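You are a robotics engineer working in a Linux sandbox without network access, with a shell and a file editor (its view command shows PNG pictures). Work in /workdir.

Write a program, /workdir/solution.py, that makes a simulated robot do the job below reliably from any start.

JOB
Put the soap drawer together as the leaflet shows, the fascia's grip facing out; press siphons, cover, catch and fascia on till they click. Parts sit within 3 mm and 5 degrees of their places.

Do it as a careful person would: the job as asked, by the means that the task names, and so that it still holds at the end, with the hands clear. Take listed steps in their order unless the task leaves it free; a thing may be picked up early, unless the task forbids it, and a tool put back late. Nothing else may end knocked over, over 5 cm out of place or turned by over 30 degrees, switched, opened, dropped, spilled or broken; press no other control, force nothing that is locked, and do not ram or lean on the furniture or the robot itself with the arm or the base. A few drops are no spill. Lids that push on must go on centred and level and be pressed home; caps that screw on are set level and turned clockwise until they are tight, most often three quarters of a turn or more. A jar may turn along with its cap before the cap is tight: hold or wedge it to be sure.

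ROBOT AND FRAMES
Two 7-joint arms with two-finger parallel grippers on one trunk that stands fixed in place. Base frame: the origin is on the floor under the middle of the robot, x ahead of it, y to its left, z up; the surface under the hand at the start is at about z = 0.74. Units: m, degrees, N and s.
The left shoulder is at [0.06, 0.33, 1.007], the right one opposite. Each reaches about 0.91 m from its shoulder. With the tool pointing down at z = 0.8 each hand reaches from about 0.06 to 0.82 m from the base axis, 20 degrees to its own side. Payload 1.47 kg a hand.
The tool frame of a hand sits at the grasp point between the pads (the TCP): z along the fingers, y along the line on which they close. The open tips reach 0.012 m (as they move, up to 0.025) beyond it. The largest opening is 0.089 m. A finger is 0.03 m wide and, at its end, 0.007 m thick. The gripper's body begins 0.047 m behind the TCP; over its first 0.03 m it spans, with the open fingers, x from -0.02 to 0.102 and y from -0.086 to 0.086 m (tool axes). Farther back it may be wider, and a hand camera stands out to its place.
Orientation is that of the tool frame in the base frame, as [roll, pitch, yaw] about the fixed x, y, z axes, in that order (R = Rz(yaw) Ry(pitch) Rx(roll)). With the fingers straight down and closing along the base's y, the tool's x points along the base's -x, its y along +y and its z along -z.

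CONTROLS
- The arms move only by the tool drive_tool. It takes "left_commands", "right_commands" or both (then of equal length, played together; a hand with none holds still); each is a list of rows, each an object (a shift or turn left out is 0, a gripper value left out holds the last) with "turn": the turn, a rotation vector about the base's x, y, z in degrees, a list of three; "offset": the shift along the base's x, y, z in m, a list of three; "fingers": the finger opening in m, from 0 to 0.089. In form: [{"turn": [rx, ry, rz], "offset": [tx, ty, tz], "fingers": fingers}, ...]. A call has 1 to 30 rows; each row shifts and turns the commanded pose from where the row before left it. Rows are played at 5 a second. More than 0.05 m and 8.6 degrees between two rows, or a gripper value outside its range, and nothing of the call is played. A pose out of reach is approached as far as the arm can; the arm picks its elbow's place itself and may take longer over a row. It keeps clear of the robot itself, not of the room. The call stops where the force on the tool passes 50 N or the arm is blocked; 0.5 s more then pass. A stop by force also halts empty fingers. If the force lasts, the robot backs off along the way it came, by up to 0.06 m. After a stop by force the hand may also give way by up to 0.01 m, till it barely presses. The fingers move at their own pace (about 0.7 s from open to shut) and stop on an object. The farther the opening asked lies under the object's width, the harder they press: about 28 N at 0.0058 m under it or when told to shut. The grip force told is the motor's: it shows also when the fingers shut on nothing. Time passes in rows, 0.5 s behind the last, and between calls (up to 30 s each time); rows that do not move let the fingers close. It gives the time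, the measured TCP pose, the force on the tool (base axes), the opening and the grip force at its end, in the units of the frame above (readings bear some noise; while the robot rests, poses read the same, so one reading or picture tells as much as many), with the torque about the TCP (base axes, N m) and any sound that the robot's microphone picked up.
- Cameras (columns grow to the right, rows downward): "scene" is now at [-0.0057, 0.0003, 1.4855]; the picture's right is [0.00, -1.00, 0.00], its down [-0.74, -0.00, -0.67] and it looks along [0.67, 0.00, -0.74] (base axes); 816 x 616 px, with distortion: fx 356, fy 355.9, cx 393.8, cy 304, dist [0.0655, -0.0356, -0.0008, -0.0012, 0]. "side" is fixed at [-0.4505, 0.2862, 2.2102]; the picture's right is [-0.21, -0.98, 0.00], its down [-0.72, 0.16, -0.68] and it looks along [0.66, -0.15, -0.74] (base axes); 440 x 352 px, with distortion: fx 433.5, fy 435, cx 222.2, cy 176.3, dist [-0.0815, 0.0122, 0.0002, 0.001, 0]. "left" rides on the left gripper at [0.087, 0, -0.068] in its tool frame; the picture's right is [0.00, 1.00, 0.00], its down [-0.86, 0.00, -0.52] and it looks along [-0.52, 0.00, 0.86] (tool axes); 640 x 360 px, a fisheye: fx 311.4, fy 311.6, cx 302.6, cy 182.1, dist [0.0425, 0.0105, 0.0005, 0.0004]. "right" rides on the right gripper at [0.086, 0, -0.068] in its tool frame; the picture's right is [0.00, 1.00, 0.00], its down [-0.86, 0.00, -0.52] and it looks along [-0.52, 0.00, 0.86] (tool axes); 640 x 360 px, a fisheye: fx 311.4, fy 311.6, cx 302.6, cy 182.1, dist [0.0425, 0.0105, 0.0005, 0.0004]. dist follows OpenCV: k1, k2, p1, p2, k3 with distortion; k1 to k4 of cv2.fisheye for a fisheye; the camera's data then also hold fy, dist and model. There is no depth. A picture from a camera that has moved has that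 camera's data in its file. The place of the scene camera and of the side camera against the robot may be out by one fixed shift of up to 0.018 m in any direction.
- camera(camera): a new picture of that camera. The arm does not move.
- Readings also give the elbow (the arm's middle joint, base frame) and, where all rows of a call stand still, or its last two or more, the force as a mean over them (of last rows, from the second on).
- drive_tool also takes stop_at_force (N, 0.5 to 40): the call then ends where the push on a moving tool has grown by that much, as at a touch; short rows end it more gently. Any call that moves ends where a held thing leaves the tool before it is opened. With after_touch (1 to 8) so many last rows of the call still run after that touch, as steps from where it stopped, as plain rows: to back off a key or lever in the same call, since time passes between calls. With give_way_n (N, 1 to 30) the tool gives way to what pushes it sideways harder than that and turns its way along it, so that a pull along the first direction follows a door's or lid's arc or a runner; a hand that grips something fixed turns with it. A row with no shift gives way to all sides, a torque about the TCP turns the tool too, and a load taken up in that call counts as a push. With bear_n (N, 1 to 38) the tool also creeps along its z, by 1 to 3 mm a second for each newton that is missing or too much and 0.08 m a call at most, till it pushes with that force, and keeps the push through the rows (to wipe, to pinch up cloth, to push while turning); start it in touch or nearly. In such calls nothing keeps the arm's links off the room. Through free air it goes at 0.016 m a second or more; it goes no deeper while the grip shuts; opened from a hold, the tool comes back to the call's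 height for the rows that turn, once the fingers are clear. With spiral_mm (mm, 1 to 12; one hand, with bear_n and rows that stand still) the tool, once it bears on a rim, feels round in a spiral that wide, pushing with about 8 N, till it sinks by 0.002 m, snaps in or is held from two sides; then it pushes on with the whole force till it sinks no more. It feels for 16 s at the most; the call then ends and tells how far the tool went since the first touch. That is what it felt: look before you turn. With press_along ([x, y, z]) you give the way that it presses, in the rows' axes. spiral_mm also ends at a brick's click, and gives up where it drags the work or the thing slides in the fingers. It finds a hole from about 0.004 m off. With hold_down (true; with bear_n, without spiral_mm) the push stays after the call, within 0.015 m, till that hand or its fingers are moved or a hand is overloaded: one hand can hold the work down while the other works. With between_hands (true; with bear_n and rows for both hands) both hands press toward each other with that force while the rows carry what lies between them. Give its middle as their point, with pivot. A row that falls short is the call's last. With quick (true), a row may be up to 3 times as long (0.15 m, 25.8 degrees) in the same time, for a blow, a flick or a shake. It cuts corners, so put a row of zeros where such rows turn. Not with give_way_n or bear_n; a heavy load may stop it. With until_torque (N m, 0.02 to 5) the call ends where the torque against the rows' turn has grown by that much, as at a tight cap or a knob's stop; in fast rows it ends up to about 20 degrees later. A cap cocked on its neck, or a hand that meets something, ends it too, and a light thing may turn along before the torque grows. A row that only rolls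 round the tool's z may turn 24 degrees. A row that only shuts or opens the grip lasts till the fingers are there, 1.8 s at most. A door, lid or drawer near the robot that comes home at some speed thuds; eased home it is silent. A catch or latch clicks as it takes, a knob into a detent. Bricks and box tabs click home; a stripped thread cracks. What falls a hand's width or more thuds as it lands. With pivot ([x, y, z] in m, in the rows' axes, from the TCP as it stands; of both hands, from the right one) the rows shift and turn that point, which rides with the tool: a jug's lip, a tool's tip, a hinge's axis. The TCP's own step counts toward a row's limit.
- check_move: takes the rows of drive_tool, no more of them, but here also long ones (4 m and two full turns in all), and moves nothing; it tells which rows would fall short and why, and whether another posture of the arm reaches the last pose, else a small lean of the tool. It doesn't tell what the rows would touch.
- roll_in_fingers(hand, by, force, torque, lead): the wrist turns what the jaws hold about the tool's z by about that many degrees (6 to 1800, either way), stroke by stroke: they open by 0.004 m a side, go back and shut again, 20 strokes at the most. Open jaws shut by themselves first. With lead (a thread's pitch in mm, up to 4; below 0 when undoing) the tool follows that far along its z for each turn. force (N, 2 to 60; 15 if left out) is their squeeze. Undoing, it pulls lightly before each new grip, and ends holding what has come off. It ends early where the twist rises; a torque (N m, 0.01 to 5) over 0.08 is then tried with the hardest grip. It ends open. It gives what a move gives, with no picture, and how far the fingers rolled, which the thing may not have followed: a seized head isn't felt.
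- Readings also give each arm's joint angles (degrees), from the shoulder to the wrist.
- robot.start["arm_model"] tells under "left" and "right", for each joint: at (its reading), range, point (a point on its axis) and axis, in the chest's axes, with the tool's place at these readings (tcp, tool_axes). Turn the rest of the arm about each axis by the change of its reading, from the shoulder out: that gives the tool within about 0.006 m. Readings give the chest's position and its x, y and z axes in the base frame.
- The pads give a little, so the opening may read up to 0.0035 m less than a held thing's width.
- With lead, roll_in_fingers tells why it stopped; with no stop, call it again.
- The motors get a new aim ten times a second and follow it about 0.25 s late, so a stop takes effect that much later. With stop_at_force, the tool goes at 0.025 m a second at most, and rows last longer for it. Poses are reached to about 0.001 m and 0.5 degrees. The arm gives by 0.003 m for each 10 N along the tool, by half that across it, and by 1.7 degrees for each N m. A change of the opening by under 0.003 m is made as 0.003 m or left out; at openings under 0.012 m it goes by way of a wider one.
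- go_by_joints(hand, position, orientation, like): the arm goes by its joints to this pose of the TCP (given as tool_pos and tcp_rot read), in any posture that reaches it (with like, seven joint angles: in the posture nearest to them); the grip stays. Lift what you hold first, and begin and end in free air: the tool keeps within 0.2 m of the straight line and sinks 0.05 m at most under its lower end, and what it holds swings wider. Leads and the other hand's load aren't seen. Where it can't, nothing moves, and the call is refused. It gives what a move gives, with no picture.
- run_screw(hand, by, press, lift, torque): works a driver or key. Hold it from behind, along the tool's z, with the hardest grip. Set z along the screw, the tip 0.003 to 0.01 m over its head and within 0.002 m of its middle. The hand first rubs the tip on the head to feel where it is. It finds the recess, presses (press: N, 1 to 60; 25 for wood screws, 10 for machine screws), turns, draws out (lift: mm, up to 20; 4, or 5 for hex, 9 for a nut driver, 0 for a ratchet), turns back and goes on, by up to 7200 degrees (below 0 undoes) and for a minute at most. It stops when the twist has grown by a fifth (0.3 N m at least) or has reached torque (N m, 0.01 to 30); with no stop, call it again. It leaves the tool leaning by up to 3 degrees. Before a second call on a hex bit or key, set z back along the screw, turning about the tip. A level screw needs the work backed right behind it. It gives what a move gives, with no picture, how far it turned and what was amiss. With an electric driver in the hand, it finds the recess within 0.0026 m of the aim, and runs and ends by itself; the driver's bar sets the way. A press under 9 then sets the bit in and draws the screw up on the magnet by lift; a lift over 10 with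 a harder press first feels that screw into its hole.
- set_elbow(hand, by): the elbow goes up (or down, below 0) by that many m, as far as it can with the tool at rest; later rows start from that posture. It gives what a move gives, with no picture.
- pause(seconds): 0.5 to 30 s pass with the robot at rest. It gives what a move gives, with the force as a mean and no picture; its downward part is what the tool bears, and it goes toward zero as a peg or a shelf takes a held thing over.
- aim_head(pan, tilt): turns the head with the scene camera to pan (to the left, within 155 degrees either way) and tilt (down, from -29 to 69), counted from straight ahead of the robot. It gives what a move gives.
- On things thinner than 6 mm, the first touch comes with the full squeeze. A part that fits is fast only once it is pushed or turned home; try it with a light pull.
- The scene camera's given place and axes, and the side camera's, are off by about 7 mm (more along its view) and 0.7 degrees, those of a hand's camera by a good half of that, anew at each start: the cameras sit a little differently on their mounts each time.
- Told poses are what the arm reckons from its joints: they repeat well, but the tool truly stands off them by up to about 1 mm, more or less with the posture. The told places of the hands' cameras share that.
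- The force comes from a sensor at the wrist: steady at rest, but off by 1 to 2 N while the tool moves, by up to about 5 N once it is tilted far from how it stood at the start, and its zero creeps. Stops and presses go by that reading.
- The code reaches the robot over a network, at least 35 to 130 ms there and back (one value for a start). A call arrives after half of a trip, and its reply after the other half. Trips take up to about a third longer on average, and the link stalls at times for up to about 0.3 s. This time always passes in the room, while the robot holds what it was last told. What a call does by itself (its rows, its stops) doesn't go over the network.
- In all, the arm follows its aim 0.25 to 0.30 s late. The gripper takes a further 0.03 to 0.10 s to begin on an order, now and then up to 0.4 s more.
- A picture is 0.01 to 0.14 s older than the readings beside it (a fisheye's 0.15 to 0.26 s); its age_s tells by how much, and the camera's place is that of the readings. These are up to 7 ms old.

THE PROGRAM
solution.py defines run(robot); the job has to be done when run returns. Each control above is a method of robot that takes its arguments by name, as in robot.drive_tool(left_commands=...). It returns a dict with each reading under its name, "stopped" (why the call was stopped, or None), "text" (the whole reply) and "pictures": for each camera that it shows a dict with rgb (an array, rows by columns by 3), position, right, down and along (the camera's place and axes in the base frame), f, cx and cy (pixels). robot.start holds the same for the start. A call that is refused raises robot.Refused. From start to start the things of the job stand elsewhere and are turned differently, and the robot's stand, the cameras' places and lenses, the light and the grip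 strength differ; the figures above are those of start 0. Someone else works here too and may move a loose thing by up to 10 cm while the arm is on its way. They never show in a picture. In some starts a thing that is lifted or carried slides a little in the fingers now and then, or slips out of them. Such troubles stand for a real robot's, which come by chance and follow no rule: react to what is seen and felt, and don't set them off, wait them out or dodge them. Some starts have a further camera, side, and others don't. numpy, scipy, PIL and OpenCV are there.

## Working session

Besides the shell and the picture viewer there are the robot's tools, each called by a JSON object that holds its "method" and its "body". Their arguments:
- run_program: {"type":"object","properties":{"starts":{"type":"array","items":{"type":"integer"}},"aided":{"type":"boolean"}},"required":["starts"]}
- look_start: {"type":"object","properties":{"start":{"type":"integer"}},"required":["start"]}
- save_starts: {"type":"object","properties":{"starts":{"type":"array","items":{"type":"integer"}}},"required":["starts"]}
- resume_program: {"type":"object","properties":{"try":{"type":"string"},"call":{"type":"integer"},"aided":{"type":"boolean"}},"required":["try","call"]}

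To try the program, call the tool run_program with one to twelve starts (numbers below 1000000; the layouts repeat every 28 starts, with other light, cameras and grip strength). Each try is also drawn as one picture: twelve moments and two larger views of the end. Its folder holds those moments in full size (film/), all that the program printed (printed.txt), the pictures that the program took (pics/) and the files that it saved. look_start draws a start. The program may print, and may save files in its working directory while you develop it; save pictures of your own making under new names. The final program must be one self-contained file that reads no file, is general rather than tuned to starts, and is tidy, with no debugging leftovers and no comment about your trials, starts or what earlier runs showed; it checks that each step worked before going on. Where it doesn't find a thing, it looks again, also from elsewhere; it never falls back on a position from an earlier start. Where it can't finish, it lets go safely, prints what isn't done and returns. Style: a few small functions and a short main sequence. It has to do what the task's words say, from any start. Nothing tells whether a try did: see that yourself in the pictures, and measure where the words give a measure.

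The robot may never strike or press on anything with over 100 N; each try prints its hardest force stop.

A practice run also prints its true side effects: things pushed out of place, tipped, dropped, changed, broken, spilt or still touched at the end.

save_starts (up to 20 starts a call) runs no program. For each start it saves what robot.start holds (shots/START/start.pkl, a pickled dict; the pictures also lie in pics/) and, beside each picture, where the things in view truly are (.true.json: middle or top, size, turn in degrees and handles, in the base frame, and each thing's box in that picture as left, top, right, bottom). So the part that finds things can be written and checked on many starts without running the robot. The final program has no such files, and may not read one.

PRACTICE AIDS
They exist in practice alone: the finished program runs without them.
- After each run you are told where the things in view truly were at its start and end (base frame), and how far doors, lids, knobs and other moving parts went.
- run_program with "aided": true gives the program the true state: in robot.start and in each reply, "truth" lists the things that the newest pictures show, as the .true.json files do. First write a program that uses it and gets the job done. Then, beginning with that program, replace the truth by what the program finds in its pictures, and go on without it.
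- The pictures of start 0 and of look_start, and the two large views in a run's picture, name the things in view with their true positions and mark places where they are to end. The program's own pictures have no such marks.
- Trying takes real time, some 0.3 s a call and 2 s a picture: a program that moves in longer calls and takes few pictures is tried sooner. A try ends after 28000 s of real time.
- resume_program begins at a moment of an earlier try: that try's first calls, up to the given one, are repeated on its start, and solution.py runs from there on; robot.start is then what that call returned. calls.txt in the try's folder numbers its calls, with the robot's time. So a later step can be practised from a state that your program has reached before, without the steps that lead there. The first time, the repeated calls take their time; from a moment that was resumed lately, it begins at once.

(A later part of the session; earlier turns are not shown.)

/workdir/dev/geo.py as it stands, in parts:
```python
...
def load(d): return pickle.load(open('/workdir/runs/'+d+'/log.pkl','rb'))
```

```bash
cd /workdir; cat src/c_vision.py src/d_arm.py
```

```text
# ---------------------------------------------------------------- vision

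# Colours as (log red/green, log blue/green), counted from the colour of the table.
COLOURS = {"green": (-0.44, -0.55), "blue": (-0.37, 0.28), "teal": (-0.74, -0.14), "orange": (0.77, -0.99),
           "wood": (0.35, -0.49), "grey": (0.19, -0.18)}
LEVEL = np.diag([4.0, 4.0, 0, 0, 0, 4.0])[[0, 1, 5]]


def ramp(value, low, high):
    return np.clip((value - low) / (high - low), 0, 1)


class Shot:
    """A picture of a hand camera, with the pose of the hand that took it."""

    def __init__(self, arm, picture):
        self.arm, self.lens, self.tool, self.opening = arm, picture, arm.pose, arm.opening
        self.told = shift(*np.multiply(picture["position"], 1000))
        self.told[:3, :3] = Rotation.from_matrix(
            np.transpose([picture["right"], picture["down"], picture["along"]])).as_matrix()
        self.rgb = picture["rgb"].astype(np.float32)
        self.fingers = bounds(self.tool, finger_solids(self.opening))
        self.tones = {}

    @property
    def camera(self):
        return shift(z=-self.arm.table) @ self.told @ self.arm.mount

    def project(self, points, to_camera=None):
        """The pixels of points; they are in the base frame unless `to_camera` tells otherwise."""
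        x, y, z = apply(inv(self.camera) if to_camera is None else to_camera, points).T
        radius = np.hypot(x, y) + 1e-9
        angle = np.arctan2(radius, z)
        scale = angle * np.polyval([*self.lens["dist"][3::-1], 1], angle ** 2) / radius
        return np.stack([self.lens["f"] * x * scale + self.lens["cx"],
                         self.lens["fy"] * y * scale + self.lens["cy"]], -1)

    def shows(self, points, boxes=()):
        """Which points are inside the picture, and not behind the fingers or these boxes."""
        pixels = self.project(points)
        inside = ((pixels > 4) & (pixels < np.subtract(self.rgb.shape[1::-1], 5))).all(1)
        return inside & ~hidden(self.camera[:3, 3], points, [*self.fingers, *boxes])

    def tone(self, name):
        """How much each pixel has the look of that name, from 0 to 1."""
        if name not in self.tones:
            self.tones[name] = self.make_tone(name).astype(np.float32)
        return self.tones[name]

    def make_tone(self, name):
        if name == "log":
            return np.log(cv2.GaussianBlur(self.rgb, (0, 0), 0.7) + 4)
        if name == "light":
            return self.tone("log")[..., 1]
        if name == "chroma":
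            chroma = self.tone("log")[..., ::2] - self.tone("light")[..., None]
            return chroma - self.arm.table_colour
        if name == "table":
            return ramp(norm(self.tone("chroma"), axis=-1), 0.16, 0.08)
        if name == "table light":
            weight = cv2.resize(self.tone("table"), None, fx=1 / 8, fy=1 / 8, interpolation=cv2.INTER_AREA) + 1e-4
            light = cv2.resize(self.tone("light"), weight.shape[::-1], interpolation=cv2.INTER_AREA)
            local = cv2.GaussianBlur(weight * light, (0, 0), 10) / cv2.GaussianBlur(weight, (0, 0), 10)
            return self.tone("light") - cv2.resize(local, self.rgb.shape[1::-1])
        if name == "pale":
            return ramp(self.tone("table light"), -0.25, 0.35) * ramp(norm(self.tone("chroma") - (-0.06, 0.04), axis=-1), 0.22, 0.1)
        if name == "white":
            return self.tone("grey") * ramp(self.tone("table light"), -0.6, 0.3)
        if name == "dull":
            return self.tone("grey") * ramp(self.tone("table light"), 0.5, 0.1)
        if name == "rim":
            ridge = cv2.morphologyEx(self.tone("light"), cv2.MORPH_TOPHAT, np.ones((13, 13), np.uint8))
            return ramp(ridge, 0, 0.7) * ramp(cv2.dilate(self.tone("grey"), np.ones((5, 5), np.uint8)), 0.2, 0.6)
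        colour = np.array(COLOURS[name])
        share = self.tone("chroma") @ colour / (colour @ colour)
        off = norm(self.tone("chroma") - np.clip(share, 0, 1.3)[..., None] * colour, axis=-1)
        return np.clip(share, 0, 1) * np.exp(-(off / (0.06 + 0.25 * norm(colour))) ** 2)


def sample(image, pixels):
    pixels = np.asarray(pixels, np.float32)
    return cv2.remap(image, pixels[..., 0], pixels[..., 1], cv2.INTER_LINEAR, borderMode=cv2.BORDER_REPLICATE)


def table_colour(shot):
    """The commonest bluish colour of a picture, as the measure for all other colours."""
    chroma = (shot.tone("log")[..., ::2] - shot.tone("light")[..., None]).reshape(-1, 2)[::7]
    bluish = chroma[chroma[:, 1] - chroma[:, 0] >= np.percentile(chroma[:, 1] - chroma[:, 0], 80) - 0.1]
    return np.median(bluish, 0)


def hull_samples(corners, eye, spacing):
    """Points along the outline of a convex shape as the eye sees it, with tangents and outward normals."""
    ahead = unit(corners.mean(0) - eye)
    across = unit(np.cross(ahead, (0.3, 0.5, 0.8)))
    flat = (corners - eye) @ np.transpose([across, np.cross(ahead, across)]) / ((corners - eye) @ ahead)[:, None]
    ring = corners[cv2.convexHull(np.float32(1000 * flat), returnPoints=False).ravel()]
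    sides = np.roll(ring, -1, 0) - ring
    counts = np.maximum(1, np.round(norm(sides, axis=1) / spacing)).astype(int)
    shares = np.concatenate([(np.arange(n) + 0.5) / n for n in counts])[:, None]
    sides = np.repeat(sides, counts, 0)
    points = np.repeat(ring, counts, 0) + shares * sides
    outward = unit(np.cross(sides, points - eye))
    return points, unit(sides), outward * np.sign(((points - corners.mean(0)) * outward).sum(1))[:, None]


def outline(kind, eye):
    """A thing's visible edges in its own frame: points, tangents and the way into its tone."""
    spacing = max(norm(eye) / 70, np.ptp(kind.solids[0], axis=0).max() / 40)
    found = []
    for i, solid in enumerate(kind.solids if kind.outlined else []):
        core = solid - kind.rounding * np.sign(solid - solid.mean(0))
        points, tangents, outward = hull_samples(core, eye, spacing)
        points = points + kind.rounding * outward
        others = bounds(UPRIGHT, kind.solids[:i] + kind.solids[i + 1:])
        keep = ~hidden(eye, eye + 3 * (points + 0.7 * outward - eye), others)
        found.append((points[keep], tangents[keep], -outward[keep]))
    for corners, sign in kind.faces:
        points, tangents, outward = hull_samples(corners, eye, spacing)
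        keep = ~hidden(eye, points + 0.5 * unit(eye - points), bounds(UPRIGHT, kind.solids))
        found.append((points[keep], tangents[keep], -sign * outward[keep]))
    return [np.vstack(part) for part in zip(*found)]


def find_edges(shot, tone, pixels, normals, reach):
    """The offset along each normal to the best edge, and how clear that edge is (0 to 1).

    A wide search goes by the tone. A narrow one goes by plain colour, which has no bias.
    """
    steps = np.arange(-reach - 2, reach + 2.1, 0.5)
    line = pixels[:, None] + steps[:, None] * normals[:, None]
    lines = [line + k * normals[:, None, ::-1] * (1, -1) for k in (-1.3, 0, 1.3)]
    if reach > 2:
        profile = sum(sample(shot.tone(tone), one) for one in lines) * 3
    else:
        colours = sum(sample(shot.rgb, one) for one in lines) / 3
        middle = len(steps) // 2
        contrast = unit(colours[:, middle + 2:middle + 6].mean(1) - colours[:, middle - 5:middle - 1].mean(1))
        profile = np.einsum("nsc,nc->ns", colours, contrast) / 20
    slope = profile[:, 4:] + profile[:, 3:-1] - profile[:, 1:-3] - profile[:, :-4]
    steps = steps[2:-2]
    best = 1 + np.argmax((slope * (1 - 0.4 * (steps / reach) ** 2))[:, 1:-1], 1)
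    before, peak, after = (slope[np.arange(len(best)), best + k] for k in (-1, 0, 1))
    fraction = np.clip((before - after) / np.minimum(before - 2 * peak + after, -1e-6) / 2, -1, 1)
    return steps[best] + fraction / 2, ramp(peak, 0.25, 1.0)


def measure(shot, kind, pose, boxes, reach):
    """The thing's edge points that the shot shows: (points, pixels, normals, offsets, clarity)."""
    to_camera = inv(shot.camera) @ pose
    points, tangents, inward = outline(kind, inv(to_camera)[:3, 3])
    shown = shot.shows(apply(pose, points), boxes)
    if shown.sum() < 4:
        return None
    points, tangents, inward = points[shown], tangents[shown], inward[shown]
    pixels = shot.project(points, to_camera)
    normals = unit(shot.project(points + 0.1 * tangents, to_camera) - pixels)[:, ::-1] * (1, -1)
    normals *= np.sign(((shot.project(points + 0.1 * inward, to_camera) - pixels) * normals).sum(1))[:, None]
    return points, pixels, normals, *find_edges(shot, kind.tone, pixels, normals, reach)


def fit(kind, shots, place, count, boxes, reaches):
    """Fits a thing's edges to the shots.

    place(x, i) gives the thing's pose for shot i from `count` unknowns x, each expected to
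    lie within about 1 of 0. Returns x and the share of the edges that were found in place.
    """
    x, support = np.zeros(count), 0.0
    for reach in reaches:
        rows, offsets, clarity = [], [], []
        for i, shot in enumerate(shots):
            seen = measure(shot, kind, place(x, i), boxes, reach)
            if seen:
                points, pixels, normals = seen[:3]
                moved = [shot.project(points, inv(shot.camera) @ place(x + 0.01 * d, i)) for d in np.eye(count)]
                rows.append(np.einsum("knc,nc->nk", moved - pixels, normals) / 0.01)
                offsets.append(seen[3])
                clarity.append(seen[4])
        if not rows:
            return x, 0.0
        rows, offsets, clarity = np.vstack(rows), np.concatenate(offsets), np.concatenate(clarity)
        step = np.zeros(count)
        for spread in np.geomspace(reach, max(0.4, reach / 8), 8):
            weights = clarity / (spread ** 2 + (offsets - rows @ step) ** 2) / 4
            step = np.linalg.solve(rows.T @ (rows * weights[:, None]) + np.eye(count), rows.T @ (weights * offsets) - x)
        x = x + step
        if reach > 2:
            support = np.sum(clarity * np.exp(-((offsets - rows @ step) / 1.6) ** 2)) / (len(clarity) + 4)
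    return x, support


def refine(kind, shots, pose, boxes, freedom=LEVEL, reaches=(10, 6, 3, 3, 1.5, 1.5)):
    """The pose that fits the shots best, moved along the twists in `freedom`; and its support."""
    centre = shift(*middle_of(kind, pose))

    def place(x, _=None):
        return centre @ twist(x @ freedom) @ inv(centre) @ pose

    x, support = fit(kind, shots, place, len(freedom), boxes, reaches)
    return place(x), support


def hole_evidence(kind, shots, pose, boxes):
    """From 1 if the thing's openings are seen where this pose has them, to -1 if seen not to be there."""
    votes = []
    for shot, (middle, normal, half) in product(shots, kind.holes):
        facing = unit(apply(inv(pose), [shot.camera[:3, 3]])[0] - middle) @ normal
        around = np.array([d for d in product((-1, 0, 1), repeat=3) if np.abs(d).sum() == 1 and np.dot(d, half)])
        points = apply(pose, np.vstack([middle + 0.4 * around * half, middle + around * np.add(half, 2)]))
        if facing > 0.3 and shot.shows(points, boxes).all():
            inside, outside = sample(shot.tone("light"), shot.project(points)[None]).reshape(2, -1)
            votes.append((facing ** 2, np.clip((np.median(outside) - np.median(inside) - 0.13) / 0.1, -1, 1)))
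    return sum(weight * vote for weight, vote in votes) / (0.05 + sum(weight for weight, _ in votes))


def top_view(shots, tone, height, area, cell, boxes):
    """The tone on a level plane, merged from the shots, for the area (x0, y0, x1, y1)."""
    size = np.ceil(np.subtract(area[2:], area[:2]) / cell / 4).astype(int)
    x, y = np.meshgrid(*(area[k] + cell * (4 * np.arange(size[k]) + 1.5) for k in (0, 1)))
    points = np.stack([x.ravel(), y.ravel(), np.full(x.size, height)], 1)
    total, weights = 0, 1e-6
    for shot in shots:
        rays = shot.camera[:3, 3] - points
        weight = shot.shows(points, boxes) * (300 * rays[:, 2] / (rays ** 2).sum(1)) ** 3
        coarse = np.float32(np.dstack([shot.project(points).reshape(*x.shape, 2), weight.reshape(x.shape)]))
        coarse[..., 2] *= cv2.erode(np.uint8(coarse[..., 2] > 0), None)
        fine = cv2.resize(coarse, None, fx=4, fy=4)
        total, weights = total + fine[..., 2] * sample(shot.tone(tone), fine[..., :2]), weights + fine[..., 2]
    return np.float32(total / weights)


def template(kind, pose, cell):
    """A thing seen from above: its tone counts for it, and that tone round about it against it."""
    shapes = [(solid, 1) for solid in kind.solids if kind.outlined] + kind.faces
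    half = int(max(norm(apply(pose, solid)[:, :2], axis=1).max() for solid in kind.solids) / cell) + 7
    inside = np.zeros((2 * half + 1,) * 2, np.uint8)
    for corners, sign in shapes:
        ring = cv2.convexHull(np.int32(16 * (apply(pose, corners)[:, :2] / cell + half)))
        cv2.fillConvexPoly(inside, ring, int(sign > 0), cv2.LINE_8, 4)
    around = cv2.dilate(inside, cv2.getStructuringElement(cv2.MORPH_ELLIPSE, (11, 11))) - inside
    return np.float32(inside / inside.sum() - around / around.sum())


def guesses(kind, rest, shots, area, boxes):
    """Rough poses, the likeliest first, of a thing that lies in this way somewhere in the area."""
    corners = apply(resting(kind, rest), np.vstack(kind.solids))
    size, top = np.ptp(corners, axis=0)[:2].max(), corners[:, 2].max()
    cell = 1.5 if size < 150 else 3.0 if size < 300 else 6.0
    height = apply(resting(kind, rest), kind.faces[0][0])[0, 2] if kind.faces else min(0.7 * top, 20)
    view = top_view(shots, kind.tone, height, area, cell, boxes)
    best, best_yaw = np.zeros_like(view), np.zeros_like(view)
    for yaw in np.arange(0, 360 if kind.tone == "rim" else 180, 15 if size < 50 else 4):
        score = cv2.filter2D(view, -1, template(kind, resting(kind, rest, yaw=yaw), cell), borderType=cv2.BORDER_CONSTANT)
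        best_yaw[score > best] = yaw
        best = np.maximum(best, score)
    found = []
    while len(found) < 2 and best.max() > 0.12:
        row, column = np.unravel_index(best.argmax(), best.shape)
        found.append((best.max(), resting(kind, rest, area[0] + cell * column, area[1] + cell * row, best_yaw[row, column])))
        cv2.circle(best, (int(column), int(row)), int(size / cell / 2), 0, -1)
    return found


# ---------------------------------------------------------------- arms

TABLE = 740.0
OPEN = 88.0
CAMERA = shift(87, 0, -68) @ turn(y=-31.2)


def tip_depth(opening):
    """How far the finger tips reach beyond the TCP; they swing on 55 mm links."""
    return np.sqrt(55 ** 2 - (opening / 2 - 9) ** 2) - 30


def finger_solids(opening):
    tip, inner = tip_depth(opening), opening / 2
    return [solid * (1, side, 1) for side in (-1, 1)
            for solid in (box(33, (inner - 1, inner + 15), (tip - 45, tip + 1.5)),
                          box(33, (inner - 8, inner + 55), (-90, tip - 33)))]


def hand_balls(opening):
    """Balls (x, y, z, radius) in the tool frame that cover fingers, links, body and camera."""
    tip, inner = tip_depth(opening), opening / 2
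    half = [(x, inner + y, tip - z, 0) for x in (-15, 0, 15)
            for y, z in ((0, 0), (7, 0), (13, 11), (0, 22), (13, 25), (14, 38))]
    half += [(0, inner + 12, tip - 47, 14), (0, inner + 27, tip - 57, 12), (0, inner + 40, tip - 68, 12),
             (0, 27, -70, 30), (0, 17, -120, 38)]
    middle = [(0, 0, -70, 30), (0, 0, -170, 42), (0, 0, -215, 50), (0, 0, -260, 50),
              (-45, 0, -100, 24), (90, 0, -82, 21), (58, 0, -105, 10)]
    return np.vstack([half, np.multiply(half, (1, -1, 1, 1)), middle])


def rows_between(a, b, pace):
    """Drive rows for the straight way from pose a to pose b, at `pace` mm a row at most."""
    offset, spin = difference(a, b)
    count = max(1, int(np.ceil(max(norm(offset) / pace, norm(spin) / 8.4))))
    return [{"offset": (offset / count / 1000).tolist(), "turn": (spin / count).tolist()}] * count


class Arm:
    """One arm: its kinematics, its latest readings and its plain moves."""

    def __init__(self, robot, side, readings):
        self.robot, self.side, self.readings = robot, side, readings
        model = robot.start["arm_model"][side]
        chest = np.eye(4)
        chest[:3, :3] = np.transpose(robot.start["chest axes"])
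        chest[:3, 3] = np.multiply(robot.start["chest position"], 1000) - (0, 0, TABLE)
        self.zero, self.limits = np.array(model["at"]), np.array(model["range"])
        self.points = apply(chest, np.multiply(model["point"], 1000))
        self.axes = unit(np.array(model["axis"]) @ chest[:3, :3].T)
        self.flange = chest @ shift(*np.multiply(model["tcp"], 1000))
        self.flange[:3, :3] = chest[:3, :3] @ np.transpose(model["tool_axes"])
        self.shoulder = self.points[0]
        self.table = TABLE
        self.mount = np.eye(4)
        self.heard = ""

    @property
    def pose(self):
        pose = shift(*np.multiply(self.readings[self.side + "_tool_pos"], 1000) - (0, 0, self.table))
        pose[:3, :3] = Rotation.from_euler("xyz", self.readings[self.side + "_tcp_rot"], degrees=True).as_matrix()
        return pose

    @property
    def joints(self):
        return np.array(self.readings[self.side + "_joint angles"])

    @property
    def opening(self):
        return self.readings[self.side + "_width"] * 1000

    @property
    def force(self):
        return np.array(self.readings[self.side + "_wrist_force"])

    def forward(self, joints):
        """The tool poses and the joints' points and axes for rows of joint angles."""
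        chain = np.tile(np.eye(4), (len(joints), 1, 1))
        points, axes = [], []
        for point, axis, angles in zip(self.points, self.axes, (joints - self.zero).T):
            points.append(chain[:, :3, :3] @ point + chain[:, :3, 3])
            axes.append(chain[:, :3, :3] @ axis)
            chain[:, :3, :3] = chain[:, :3, :3] @ Rotation.from_rotvec(np.outer(angles, axis), degrees=True).as_matrix()
            chain[:, :3, 3] = points[-1] - chain[:, :3, :3] @ point
        return chain @ self.flange, np.stack(points, 1), np.stack(axes, 1)

    def postures(self, poses):
        """Elbow-up joint angles for the poses, and the strain of each (infinite out of reach)."""
        out = poses[:, :3, 3] - 150 * poses[:, :3, 2] - self.shoulder
        joints = np.tile([0.0, 20, 0, 100, 0, 70, 0], (len(poses), 1))
        joints[:, 0] = np.degrees(np.arctan2(out[:, 1], out[:, 0])) * self.axes[0, 2]
        reached, _, axes = self.forward(joints)
        sine = (np.cross(reached[:, :3, 0], poses[:, :3, 0]) * axes[:, 6]).sum(1)
        joints[:, 6] = np.degrees(np.arctan2(sine, (reached[:, :3, 0] * poses[:, :3, 0]).sum(1)))
        for step in range(30):
            reached, points, axes = self.forward(joints)
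            offset, spin = difference(reached, poses)
            error = np.hstack([offset / 5, spin])
            jacobian = np.dstack([np.radians(np.cross(axes, reached[:, None, :3, 3] - points)) / 5, axes])
            ease = -joints * (0, 0, 0.3, 0, 0.08, 0, 0)
            ease[:, 6] = np.clip(joints[:, 6], -145, 145) - joints[:, 6]
            ease *= step < 24
            error_left = error - np.einsum("nji,nj->ni", jacobian, ease)
            gram = np.swapaxes(jacobian, 1, 2) @ jacobian + 1e-3 * np.eye(6)
            change = ease + (jacobian @ np.linalg.solve(gram, error_left[..., None]))[..., 0]
            joints += change / np.maximum(1, abs(change).max(1, keepdims=True) / 20)
            joints[:, 3] = np.maximum(joints[:, 3], 38)
            joints[:, 6] = (joints[:, 6] + 180) % 360 - 180
        margin = np.minimum(joints - self.limits[:, 0], self.limits[:, 1] - joints).min(1)
        strain = (np.maximum(0, 70 - joints[:, 3]) / 20) ** 2 + (np.maximum(0, 35 - margin) / 20) ** 2
        strain += (np.maximum(0, 25 - joints[:, 5]) / 40) ** 2 + (joints[:, 4] / 120) ** 2
        return joints, np.where((norm(error, axis=1) < 0.2) & (margin > 10), strain, np.inf)

    def link_balls(self, joints):
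        """Centres of the balls, 55 mm in radius, that cover forearm and wrist."""
        points = self.forward(joints)[1]
        elbow, wrist, last = points[:, 3], points[:, 5], points[:, 6]
        return np.stack([elbow, (elbow + wrist) / 2, (elbow + 4 * wrist) / 5, wrist, (wrist + last) / 2], 1)

    def call(self, control, **arguments):
        try:
            reply = getattr(self.robot, control)(**arguments)
        except self.robot.Refused as refusal:
            raise Failed(f"the {self.side} arm's {control} was refused: {refusal}")
        self.readings.update(reply)
        self.heard += " ".join(line for line in reply["text"].splitlines() if "sound" in line)
        return reply

    def can_follow(self, poses):
        """Asks the robot whether the tool gets through these poses in straight lines."""
        steps = [difference(a, b) for a, b in zip([self.pose, *poses], poses)]
        rows = [{"offset": (offset / 1000).tolist(), "turn": spin.tolist()} for offset, spin in steps]
        try:
            return "fall short" not in self.robot.check_move(**{self.side + "_commands": rows})["text"]
        except self.robot.Refused:
            return False

    def play(self, rows, **options):
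        """Plays drive rows; returns why they were stopped, if they were."""
        for first in range(0, len(rows), 30):
            reply = self.call("drive_tool", **{self.side + "_commands": rows[first:first + 30]}, **options)
            if reply["stopped"]:
                return reply["stopped"]
        return None

    def move(self, *poses, pace=30, opening=None, **options):
        """Goes through the poses in straight lines, and makes sure of having arrived."""
        rows = [row for a, b in zip([self.pose, *poses], poses) for row in rows_between(a, b, pace)]
        if opening is not None:
            rows[0] = {**rows[0], "fingers": opening / 1000}
        stopped = self.play(rows, **options)
        offset, spin = difference(self.pose, poses[-1])
        if stopped or norm(offset) > 4 or norm(spin) > 2:
            raise Failed(f"the {self.side} hand did not arrive: {stopped or 'it fell short'}")

    def swing(self, pose, joints):
        """Goes to the pose by the joints, in the posture nearest to the given one."""
        self.call("go_by_joints", hand=self.side, like=joints.tolist(),
                  position=((pose[:3, 3] + (0, 0, self.table)) / 1000).tolist(),
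                  orientation=Rotation.from_matrix(pose[:3, :3]).as_euler("xyz", degrees=True).tolist())

    def grip(self, opening):
        self.play([{"fingers": float(np.clip(opening, 0, OPEN)) / 1000}])
```

```bash
cd /workdir; cat dev/build.sh dev/dbg.py dev/e2.py dev/mont.py; cat dev/fit0.py
```

```text
#!/bin/bash
# build.sh files... : development build
cd /workdir; cat src/[a-d]_*.py "$@" dev/dbg.py > solution.py


# ---- development wrapper
import pickle as _pk, time as _tm, zlib as _zl
np.set_printoptions(precision=1,suppress=True,linewidth=170)
_LOG=[]; _T0=_tm.time(); _STATE={}
_shot_init=Shot.__init__
def _init(self,arm,picture):
    _shot_init(self,arm,picture); self.index=len(_LOG)
    _LOG.append(dict(tag=_STATE.get('tag',''),cam=arm.side,pic=picture,mount=arm.mount.copy(),table=arm.table,colour=getattr(arm,'table_colour',None),state={k:v for k,v in arm.readings.items() if k not in('pictures','arm_model','text')}))
Shot.__init__=_init
def dbg(*a):
    r=_STATE.get('readings',{})
    print('[%3.0f|%4.0f|p%d]'%(r.get('clock',0),_tm.time()-_T0,len(_LOG)-1),*[('%.2f'%x if isinstance(x,(float,np.floating)) else x) for x in a])
def pz(T):
    return '(%.1f %.1f %.1f | %.1f %.1f %.1f)'%(*T[:3,3],*Rotation.from_matrix(T[:3,:3]).as_euler('xyz',degrees=True))
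_run=run
def run(robot):
    try: _run(robot)
    finally:
        _pk.dump(_LOG,open('log.pkl','wb'))


def camera_pose(eye, target, heading):
    """tool pose"""
    ahead = unit(np.subtract(target, eye))
    side = unit(np.cross(ahead, apply(turn(z=heading), [(-1.0, 0, 0)])[0]))
    pose = shift(*eye)
    pose[:3, :3] = np.transpose([np.cross(side, ahead), side, ahead])
    return pose @ inv(CAMERA)

def run(robot):
    readings=dict(robot.start); _STATE['readings']=readings
    arms=[Arm(robot,s,readings) for s in('left','right')]
    for a in arms: Shot(a,robot.start['pictures'][a.side])
    def snap(a):
        a.call('pause',seconds=0.5)
        Shot(a,a.call('camera',camera=a.side)['pictures'][a.side])
    def go(a,T):
        q,c=a.postures(T[None])
        if not np.isfinite(c[0]): dbg('infeasible',pz(T)); return False
        try: a.swing(T,q[0])
        except Failed as e: dbg(e); return False
        dbg('dq',a.joints-q[0],q[0])
        return True
    for a,s in zip(arms,(1,-1)):
        go(a,shift(380,s*380,330)@turn(z=-s*70)@DOWN)
    for a,s in zip(arms,(1,-1)):
        for eye,tgt,h in (((450,s*230,400),(680,s*230,0),-s*35),((560,s*60,400),(620,s*130,0),s*90)):
            if go(a,camera_pose(eye,tgt,h)): snap(a)
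        go(a,shift(380,s*380,330)@turn(z=s*70)@DOWN)
import sys,pickle,cv2,numpy as np
def mont(ims,cols,out,sc=1):
    ims=[cv2.resize(i,None,fx=sc,fy=sc,interpolation=cv2.INTER_CUBIC) if sc!=1 else i for i in ims]
    h=max(i.shape[0] for i in ims); w=max(i.shape[1] for i in ims)
    rows=-(-len(ims)//cols)
    M=np.zeros((h*rows,w*cols,3),np.uint8)
    for k,i in enumerate(ims):
        M[k//cols*h:k//cols*h+i.shape[0],k%cols*w:k%cols*w+i.shape[1]]=i
    cv2.imwrite(out,M)
if __name__=='__main__':
    L=pickle.load(open(sys.argv[1]+'/log.pkl','rb'))
    if len(sys.argv)==2:
        print([(i,l['tag']) for i,l in enumerate(L)]); sys.exit()
    idx=eval(sys.argv[2]); cols=int(sys.argv[3]); sc=float(sys.argv[4]) if len(sys.argv)>4 else 1
    crop=eval(sys.argv[5]) if len(sys.argv)>5 else None
    ims=[]
    for i in idx:
        im=L[i]['pic']['rgb'][...,::-1].copy()
        if crop: im=im[crop[1]:crop[3],crop[0]:crop[2]]
        im=cv2.resize(im,None,fx=sc,fy=sc,interpolation=cv2.INTER_CUBIC)
        cv2.putText(im,f"{i} {L[i]['tag']}",(4,14),0,0.5,(0,255,255),1); ims.append(im)
    mont(ims,cols,'/tmp/a.png')
from geo import *
from scipy.ndimage import map_coordinates, gaussian_filter1d
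def seg(a,b,n):
    t=np.linspace(0,1,n)[:,None]; return np.asarray(a,float)*(1-t)+np.asarray(b,float)*t
def measure(img,uv,nrm,rng,w=None):
    # strongest rising edge along nrm
    s=np.arange(-rng-1.5,rng+1.51,0.5); tan=nrm[:,::-1]*[1,-1]
    prof=0
    for k in (-2,-1,0,1,2):
        q=(uv[:,None]+s[None,:,None]*nrm[:,None]+k*tan[:,None]).astype(np.float32)
        prof=prof+cv2.remap(img,q[...,0],q[...,1],cv2.INTER_CUBIC,borderMode=cv2.BORDER_REPLICATE)/5
    g=gaussian_filter1d(prof,1.2,axis=1,order=1)*2
    g=g[:,2:-2]; s=s[2:-2]
    k=np.argmax(g[:,1:-1],1)+1; i=np.arange(len(k))
    a,b,c=g[i,k-1],g[i,k],g[i,k+1]
    ok=(b>=a)&(b>=c)
    d=s[k]+0.5*np.clip(0.5*(a-c)/np.minimum(a-2*b+c,-1e-6),-1,1)
    return d,b*ok
def solve(views,pred,x0,sig,ranges,verbose=True,minstr=3):
    # pred(x,k)->(pts,inside) 3D, mount
    x=np.array(x0,float); sig=np.array(sig,float); free=np.where(sig>0)[0]
    for rng in ranges:
        Js=[];rs=[];ws=[];info=[]
        for k,v in enumerate(views):
            X,T,N,m=pred(x,k); P=v['pic']
            uv=proj(P,X,m); t=proj(P,X+T*1e-4,m)-uv; t/=np.linalg.norm(t,axis=1)[:,None]
            n=t[:,::-1]*[1,-1]; n*=np.sign(((proj(P,X+N*1e-4,m)-uv)*n).sum(1))[:,None]
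            ok=(uv[:,0]>8)&(uv[:,0]<632)&(uv[:,1]>8)&(uv[:,1]<352)
            ok&=~v['mask'][np.clip(uv[:,1],0,359).astype(int),np.clip(uv[:,0],0,639).astype(int)]
            d,st=measure(v['g'],uv,n,rng); ok&=st>minstr
            J=np.zeros((ok.sum(),len(free)))
            for j,f in enumerate(free):
                x2=x.copy(); x2[f]+=sig[f]*1e-3
                X2,_,_,m2=pred(x2,k)
                if np.array_equal(X2,X) and np.array_equal(m2,m): continue
                J[:,j]=((proj(P,X2[ok],m2)-uv[ok])*n[ok]).sum(1)*1e3
            Js.append(J);rs.append(d[ok]);ws.append(np.minimum(st[ok]/12,1));info.append((uv[ok],n[ok],np.where(ok)[0]))
        J=np.vstack(Js);r=np.concatenate(rs);w0=np.concatenate(ws)
        dx=np.zeros(len(free)); pr=(x-x0)[free]/sig[free]
        for it in range(8):
            e=r-J@dx; sc=max(0.25,1.5*np.median(abs(e)))
            w=w0/(1+(e/sc)**2)/sc**2/10
            H=J.T@(J*w[:,None])+np.eye(len(free))
            dx=np.linalg.solve(H,J.T@(w*r)-pr)
        x[free]+=dx*sig[free]
        if verbose: print(rng,len(r),np.median(abs(r)),np.median(abs(e)))
    sd=np.zeros(len(x)); sd[free]=np.sqrt(np.diag(np.linalg.inv(H)))*sig[free]
    return x,sd,info,rs
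def prep(L):
    for v in L:
        v['g']=cv2.cvtColor(v['pic']['rgb'],cv2.COLOR_RGB2GRAY).astype(np.float32)
        m=np.zeros((360,640),np.uint8)
        for pl in ([(145,215),(185,215),(205,290),(185,360),(55,360)],[(420,215),(460,215),(560,360),(435,360),(405,290)]): cv2.fillPoly(m,[np.array(pl)],1)
        v['mask']=m>0
    return L
def rim(d):
    xl,xa,xb,xr,yf,ym,yb,t=d
    X=[];T=[];N=[]
    for x in (xl,xa,xb,xr):
        for s in (-1,1):
            p=seg((x+s*t/2,-.104,0),(x+s*t/2,.104,0),40); p=p[abs(p[:,1])>.004]
            X.append(p);T.append(p*0+[0,1,0]);N.append(p*0+[-s,0,0])
    for y,spans in ((yf,[(-.08,-.027,11),(-.017,.027,9),(.037,.08,9)]),(yb,[(-.08,-.027,11),(-.017,.027,9),(.037,.08,9)]),(ym,[(-.017,.027,9)])):
        for a,b,n in spans:
            for s in (-1,1):
                p=seg((a,y+s*t/2,0),(b,y+s*t/2,0),n)
                X.append(p);T.append(p*0+[1,0,0]);N.append(p*0+[0,-s,0])
    return np.vstack(X),np.vstack(T),np.vstack(N)
if __name__=='__main__':
    L=prep(load('006_start9'))
    nv=len(L)
    def pred(x,k):
        X,T,N=rim([-x[4],x[5],x[6],x[4],-x[7],x[8],x[7],x[9]]); R=RZ(x[3])
        m=x[10:19] if L[k]['cam']=='left' else x[19:28]
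        return X@R.T+x[:3]+x[28+3*k:31+3*k],T@R.T,N@R.T,m
    x0=np.r_[0.577,0.0862,0.792,-89.5,.0845,-.022,.032,.11,0.001,.0025,np.zeros(18+3*nv)]
    ms=[.003]*3+[.01]*3
    sig=np.r_[.01,.01,.003,2,[.002]*5,.001,ms,0,0,0,ms,0,0,0,np.zeros(3*nv)]
    x,sd,info,rs=solve(L,pred,x0,sig,[14,10,6,4,3,2])
    print(x[:10]*1e3,x[10:19]*1e3,x[19:28]*1e3,sd[:28]*1e3,sep='\n')
    sig[28:]=0.0005
    x,sd,info,rs=solve(L,pred,x,sig,[3,2,2])
    print(x[:10]*1e3,x[10:19]*1e3,x[19:28]*1e3,sd[:28]*1e3,sep='\n')
    print((x[28:].reshape(-1,3)*1e3).round(2).T)
    pickle.dump(x,open('/tmp/x9.pkl','wb'))
    sig[16:19]=sig[25:28]=[.01,2,2]
    x,sd,info,rs=solve(L,pred,x,sig,[2,2])
    print(x[:10]*1e3,x[10:19]*1e3,x[19:28]*1e3,sd[:28]*1e3,sep='\n')
```

View /workdir/start0/pics/000_scene.png

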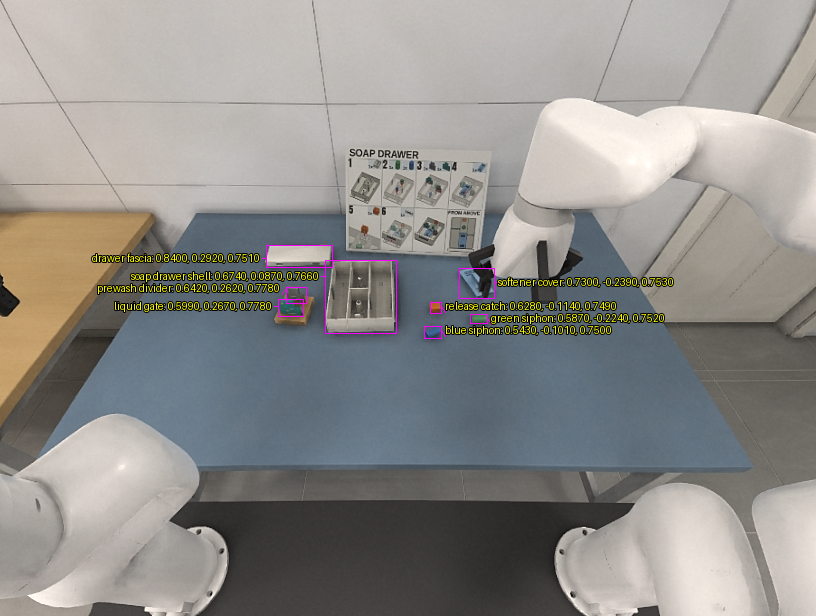

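```bash
cd /workdir; python3 - <<'E'
import json,glob,numpy as np
for s in range(28):
    t={}
    for f in glob.glob(f'shots/{s}/pics/*.true.json'):
        j=json.load(open(f))
        it=j if isinstance(j,list) else j.get('things',j)
        for o in it: t[o['name']]=o
    if s==0: 
        for o in t.values(): print(o)
    print(s,' '.join(f"{n[:7]}({o['centre'][0]*1000:.0f},{o['centre'][1]*1000:.0f},{o.get('yaw',0):.0f})" for n,o in sorted(t.items()) if 'centre' in o))
E
```

```text
{'name': 'soap drawer shell', 'centre': [0.674, 0.087, 0.766], 'size': [0.178, 0.244, 0.052], 'yaw': 92.0, 'tilt': 0, 'foot_top_z': [0.74, 0.792], 'box': [1, 198, 117, 300]}
{'name': 'liquid gate', 'centre': [0.599, 0.267, 0.778], 'size': [0.059, 0.007, 0.068], 'yaw': -97.0, 'tilt': 0, 'foot_top_z': [0.744, 0.812], 'box': [94, 225, 132, 252]}
{'name': 'prewash divider', 'centre': [0.642, 0.262, 0.778], 'size': [0.047, 0.007, 0.068], 'yaw': -97.0, 'tilt': 0, 'foot_top_z': [0.744, 0.812], 'box': [101, 242, 134, 270]}
{'name': 'blue siphon', 'centre': [0.543, -0.101, 0.75], 'size': [0.02, 0.02, 0.037], 'yaw': 121.0, 'tilt': 90, 'foot_top_z': [0.74, 0.76], 'box': [-20, 190, -8, 205]}
{'name': 'green siphon', 'centre': [0.587, -0.224, 0.752], 'size': [0.024, 0.024, 0.037], 'yaw': 93.0, 'tilt': 90, 'foot_top_z': [0.74, 0.764], 'box': [-41, 206, -26, 218]}
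{'name': 'softener cover', 'centre': [0.73, -0.239, 0.753], 'size': [0.055, 0.111, 0.026], 'yaw': -70.0, 'tilt': 0, 'foot_top_z': [0.74, 0.766], 'box': [-27, 234, 8, 271]}
{'name': 'release catch', 'centre': [0.628, -0.114, 0.749], 'size': [0.024, 0.018, 0.026], 'yaw': -177.0, 'tilt': 90, 'foot_top_z': [0.74, 0.758], 'box': [-8, 219, 7, 234]}
{'name': 'drawer fascia', 'centre': [0.84, 0.292, 0.751], 'size': [0.19, 0.025, 0.072], 'yaw': 91.0, 'tilt': 87, 'foot_top_z': [0.737, 0.766], 'box': [183, 296, 207, 324]}
0 blue si(543,-101,121) drawer (840,292,91) green s(587,-224,93) liquid (599,267,-97) prewash(642,262,-97) release(628,-114,-177) soap dr(674,87,92) softene(730,-239,-70)
1 blue si(720,388,-27) drawer (908,330,-21) green s(694,-229,177) liquid (542,285,-60) prewash(580,307,-60) release(477,43,16) slotted(561,296,30) soap dr(695,50,-150) softene(574,-219,-118)
2 blue si(447,137,97) drawer (639,151,-164) green s(609,-234,138) liquid (656,279,-99) prewash(699,272,-99) release(520,-226,-70) slotted(677,275,-9) soap dr(648,-31,-86) softene(402,40,37)
3 blue si(643,397,125) drawer (817,316,-40) green s(453,-180,-118) liquid (592,283,-109) prewash(633,269,-109) release(586,-332,-27) slotted(612,276,-19) soap dr(516,68,66) softene(622,-172,-69)
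4 blue si(736,251,-22) drawer (768,74,67) green s(492,-230,98) liquid (578,240,-111) prewash(619,225,-111) release(708,-243,91) slotted(599,232,-21) soap dr(519,-38,152) softene(726,-109,-147)
5 blue si(603,235,-152) drawer (815,237,31) green s(677,-313,65) liquid (650,356,-102) prewash(693,348,-102) release(683,-188,19) soap dr(560,-1,107) softene(539,-249,-132)
6 blue si(412,-13,147) drawer (857,238,137) green s(469,-217,-75) liquid (598,123,-66) prewash(638,141,-66) release(551,-291,-161) slotted(618,132,24) soap dr(628,-41,-96) softene(733,-240,134)
7 blue si(673,70,164) drawer (808,194,-87) green s(660,-95,-28) liquid (589,259,-77) prewash(632,269,-77) release(655,-11,175) slotted(611,264,13) soap dr(426,-32,-110) softene(476,-298,-80)
8 blue si(613,289,145) drawer (441,207,-25) green s(572,-214,152) liquid (729,244,-85) prewash(773,248,-85) release(521,-16,-7) soap dr(696,80,93) softene(738,-108,-55)
9 blue si(597,289,-123) drawer (759,169,80) green s(650,-83,176) liquid (644,422,-101) prewash(687,413,-101) release(441,-179,-73) slotted(665,417,-11) soap dr(565,86,-89) softene(537,-113,24)
10 blue si(866,290,160) drawer (475,398,33) green s(547,-81,137) liquid (683,278,-103) prewash(726,268,-103) release(459,-205,177) soap dr(452,103,63) softene(661,-299,7)
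11 blue si(592,302,61) drawer (813,186,50) green s(650,-447,-104) liquid (530,142,-75) prewash(573,154,-75) release(530,-322,156) slotted(551,148,15) soap dr(513,-57,2) softene(708,-86,-107)
12 blue si(917,194,-162) drawer (734,294,108) green s(354,-254,104) liquid (609,252,-119) prewash(648,231,-119) release(620,-180,58) soap dr(452,-1,96) softene(678,-48,-137)
13 blue si(775,23,-7) drawer (767,188,-156) green s(489,-186,13) liquid (696,278,-80) prewash(739,286,-80) release(605,-214,-102) slotted(717,282,10) soap dr(618,-20,179) softene(748,-275,-34)
14 blue si(457,19,-13) drawer (822,240,-59) green s(474,-68,-175) liquid (493,160,-99) prewash(536,152,-99) release(446,-236,-27) slotted(514,156,-9) soap dr(652,-64,-150) softene(621,-328,-178)
15 blue si(818,62,-48) drawer (867,440,-66) green s(479,148,-53) liquid (573,383,-118) prewash(611,362,-118) release(479,-119,165) slotted(592,373,-28) soap dr(663,100,-90) softene(668,-190,84)
16 blue si(753,58,32) drawer (852,208,89) green s(713,-347,-10) liquid (609,248,-51) prewash(643,275,-51) release(655,-281,54) slotted(626,262,39) soap dr(555,-74,85) softene(504,-250,66)
17 blue si(646,230,12) drawer (908,242,106) green s(716,-253,112) liquid (543,275,-89) prewash(587,276,-89) release(643,-183,52) slotted(565,276,1) soap dr(609,14,64) softene(495,-243,151)
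18 blue si(693,148,-25) drawer (559,273,86) green s(775,46,79) liquid (688,284,-128) prewash(723,257,-128) release(556,-181,-106) slotted(706,270,-38) soap dr(522,24,2) softene(719,-130,-137)
19 blue si(530,158,-172) drawer (774,250,89) green s(711,-145,-48) liquid (589,239,-84) prewash(633,244,-84) release(525,-264,-37) slotted(611,242,6) soap dr(510,-50,118) softene(738,-38,95)
20 blue si(598,277,33) drawer (901,272,15) green s(642,-25,85) liquid (603,409,-75) prewash(645,420,-75) release(702,-238,-117) slotted(624,415,15) soap dr(619,108,-87) softene(740,-83,97)
21 blue si(563,361,113) drawer (847,324,80) green s(539,-82,-146) liquid (659,329,-65) prewash(699,348,-65) release(585,-154,60) soap dr(552,164,90) softene(781,152,84)
22 blue si(534,179,143) drawer (892,261,9) green s(450,112,86) liquid (682,330,-110) prewash(723,315,-110) release(597,-212,-37) slotted(702,323,-20) soap dr(685,7,-116) softene(518,-335,40)
23 blue si(390,80,15) drawer (825,389,2) green s(502,-365,59) liquid (512,316,-77) prewash(555,325,-77) release(423,-270,-136) slotted(533,321,13) soap dr(637,122,108) softene(715,-267,39)
24 blue si(690,127,76) drawer (904,201,-98) green s(532,-280,178) liquid (675,278,-120) prewash(713,257,-120) release(656,-261,-57) soap dr(582,-58,103) softene(418,-272,152)
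25 blue si(368,84,-98) drawer (896,195,49) green s(476,-297,-167) liquid (590,255,-117) prewash(629,235,-117) release(659,-371,96) slotted(609,245,-27) soap dr(588,-6,-109) softene(664,-256,-85)
26 blue si(805,125,-120) drawer (782,289,104) green s(415,-31,-22) liquid (630,245,-69) prewash(671,261,-69) release(571,-220,-101) soap dr(594,-2,-168) softene(558,-319,52)
27 blue si(594,364,147) drawer (846,336,-76) green s(700,-217,-174) liquid (555,272,-92) prewash(599,270,-92) release(680,-316,-116) slotted(577,271,-2) soap dr(626,-4,-85) softene(341,-81,138)
```

```bash
cd /workdir; python3 - <<'E'
import pickle,numpy as np
for s in range(28):
    d=pickle.load(open(f'shots/{s}/start.pkl','rb'))
    print(s,np.round(d['left_tool_pos'],2),np.round(d['left_tcp_rot']),np.round(d['right_tool_pos'],2),np.round(d['right_tcp_rot']),np.round(d['chest position'],3),list(d['pictures']))
E
bash dev/build.sh dev/e2.py
```

```text
0 [0.34 0.61 1.08] [-180.    0. -180.] [ 0.41 -0.21  1.04] [ 180.    0. -180.] [0.    0.    1.007] ['scene', 'right', 'left', 'side']
1 [0.45 0.26 1.1 ] [-180.    0. -180.] [ 0.44 -0.15  1.07] [ 180.    0. -180.] [0.    0.    1.007] ['scene', 'right', 'left', 'side']
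2 [0.44 0.14 1.04] [ 180.   -0. -180.] [ 0.39 -0.25  1.07] [-180.    0.  180.] [0.    0.    1.007] ['scene', 'right', 'left', 'side']
3 [0.43 0.18 1.08] [180.   0. 180.] [ 0.42 -0.2   1.04] [-180.    0. -180.] [0.    0.    1.007] ['scene', 'right', 'left', 'side']
4 [0.37 0.14 1.08] [180.   0. 180.] [ 0.41 -0.22  1.1 ] [-180.    0. -180.] [ 0.    -0.     1.007] ['scene', 'right', 'left', 'side']
5 [0.38 0.1  1.09] [-180.    0. -180.] [ 0.42 -0.2   1.07] [-180.    0.  180.] [-0.    -0.     1.007] ['scene', 'right', 'left', 'side']
6 [0.45 0.1  1.03] [-180.    0.  180.] [ 0.4  -0.22  1.08] [-180.    0. -180.] [-0.    -0.     1.007] ['scene', 'right', 'left', 'side']
7 [0.43 0.18 1.04] [-180.    0.  180.] [ 0.44 -0.15  1.02] [ 180.    0. -180.] [0.    0.    1.007] ['scene', 'right', 'left', 'side']
8 [0.41 0.22 1.09] [180.   0. 180.] [ 0.44 -0.15  1.07] [-180.    0.  180.] [ 0.    -0.     1.007] ['scene', 'right', 'left', 'side']
9 [0.46 0.31 1.04] [-180.    0. -180.] [ 0.37 -0.13  1.08] [ 180.    0. -180.] [0.    0.    1.007] ['scene', 'right', 'left']
10 [0.39 0.24 1.09] [ 180.    0. -180.] [ 0.42 -0.19  1.03] [-180.    0.  180.] [0.    0.    1.007] ['scene', 'right', 'left']
11 [0.39 0.06 1.07] [180.   0. 180.] [ 0.48 -0.39  1.  ] [180.   0. 180.] [-0.    -0.     1.007] ['scene', 'right', 'left', 'side']
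12 [0.37 0.58 1.07] [ 180.    0. -180.] [ 0.44 -0.29  1.01] [ 180.    0. -180.] [0.    0.    1.007] ['scene', 'right', 'left']
13 [0.42 0.19 1.07] [-180.    0. -180.] [ 0.43 -0.17  1.06] [-180.    0.  180.] [ 0.    -0.     1.007] ['scene', 'right', 'left', 'side']
14 [0.45 0.11 1.05] [ 180.    0. -180.] [ 0.38 -0.26  1.1 ] [-180.    0. -180.] [0.    0.    1.007] ['scene', 'right', 'left']
15 [0.44 0.31 0.99] [-180.   -0.  180.] [ 0.44 -0.14  1.04] [ 180.    0. -180.] [-0.     0.     1.007] ['scene', 'right', 'left', 'side']
16 [0.45 0.12 1.01] [-180.    0. -180.] [ 0.43 -0.31  1.05] [180.   0. 180.] [-0.    -0.     1.007] ['scene', 'right', 'left', 'side']
17 [0.42 0.19 1.03] [-180.    0.  180.] [ 0.4  -0.24  1.06] [-180.    0. -180.] [0.    0.    1.007] ['scene', 'right', 'left', 'side']
18 [0.48 0.24 1.  ] [-180.    0. -180.] [ 0.43 -0.18  1.02] [-180.    0.  180.] [ 0.    -0.     1.007] ['scene', 'right', 'left']
19 [0.45 0.12 1.05] [-180.    0. -180.] [ 0.41 -0.21  1.03] [-180.    0.  180.] [-0.     0.     1.007] ['scene', 'right', 'left', 'side']
20 [0.39 0.25 1.05] [ 180.    0. -180.] [ 0.44 -0.15  1.  ] [-180.    0. -180.] [-0.    -0.     1.007] ['scene', 'right', 'left']
21 [0.41 0.22 1.09] [ 180.    0. -180.] [ 0.46 -0.07  1.05] [180.   0. 180.] [-0.     0.     1.007] ['scene', 'right', 'left', 'side']
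22 [0.42 0.2  1.07] [ 180.    0. -180.] [ 0.42 -0.19  1.02] [ 180.    0. -180.] [0.    0.    1.007] ['scene', 'right', 'left']
23 [0.36 0.15 1.09] [180.   0. 180.] [ 0.48 -0.24  0.99] [ 180.    0. -180.] [-0.     0.     1.007] ['scene', 'right', 'left', 'side']
24 [0.48 0.63 1.01] [ 180.    0. -180.] [ 0.4  -0.23  1.04] [-180.    0.  180.] [-0.    -0.     1.007] ['scene', 'right', 'left', 'side']
25 [0.45 0.12 1.02] [ 180.    0. -180.] [ 0.39 -0.24  1.1 ] [ 180.    0. -180.] [-0.    -0.     1.007] ['scene', 'right', 'left']
26 [0.35 0.6  1.04] [-180.    0. -180.] [ 0.42 -0.2   1.07] [ 180.    0. -180.] [-0.    -0.     1.007] ['scene', 'right', 'left', 'side']
27 [0.44 0.13 1.06] [-180.    0.  180.] [ 0.42 -0.18  1.01] [ 180.    0. -180.] [0.    0.    1.007] ['scene', 'right', 'left']
```

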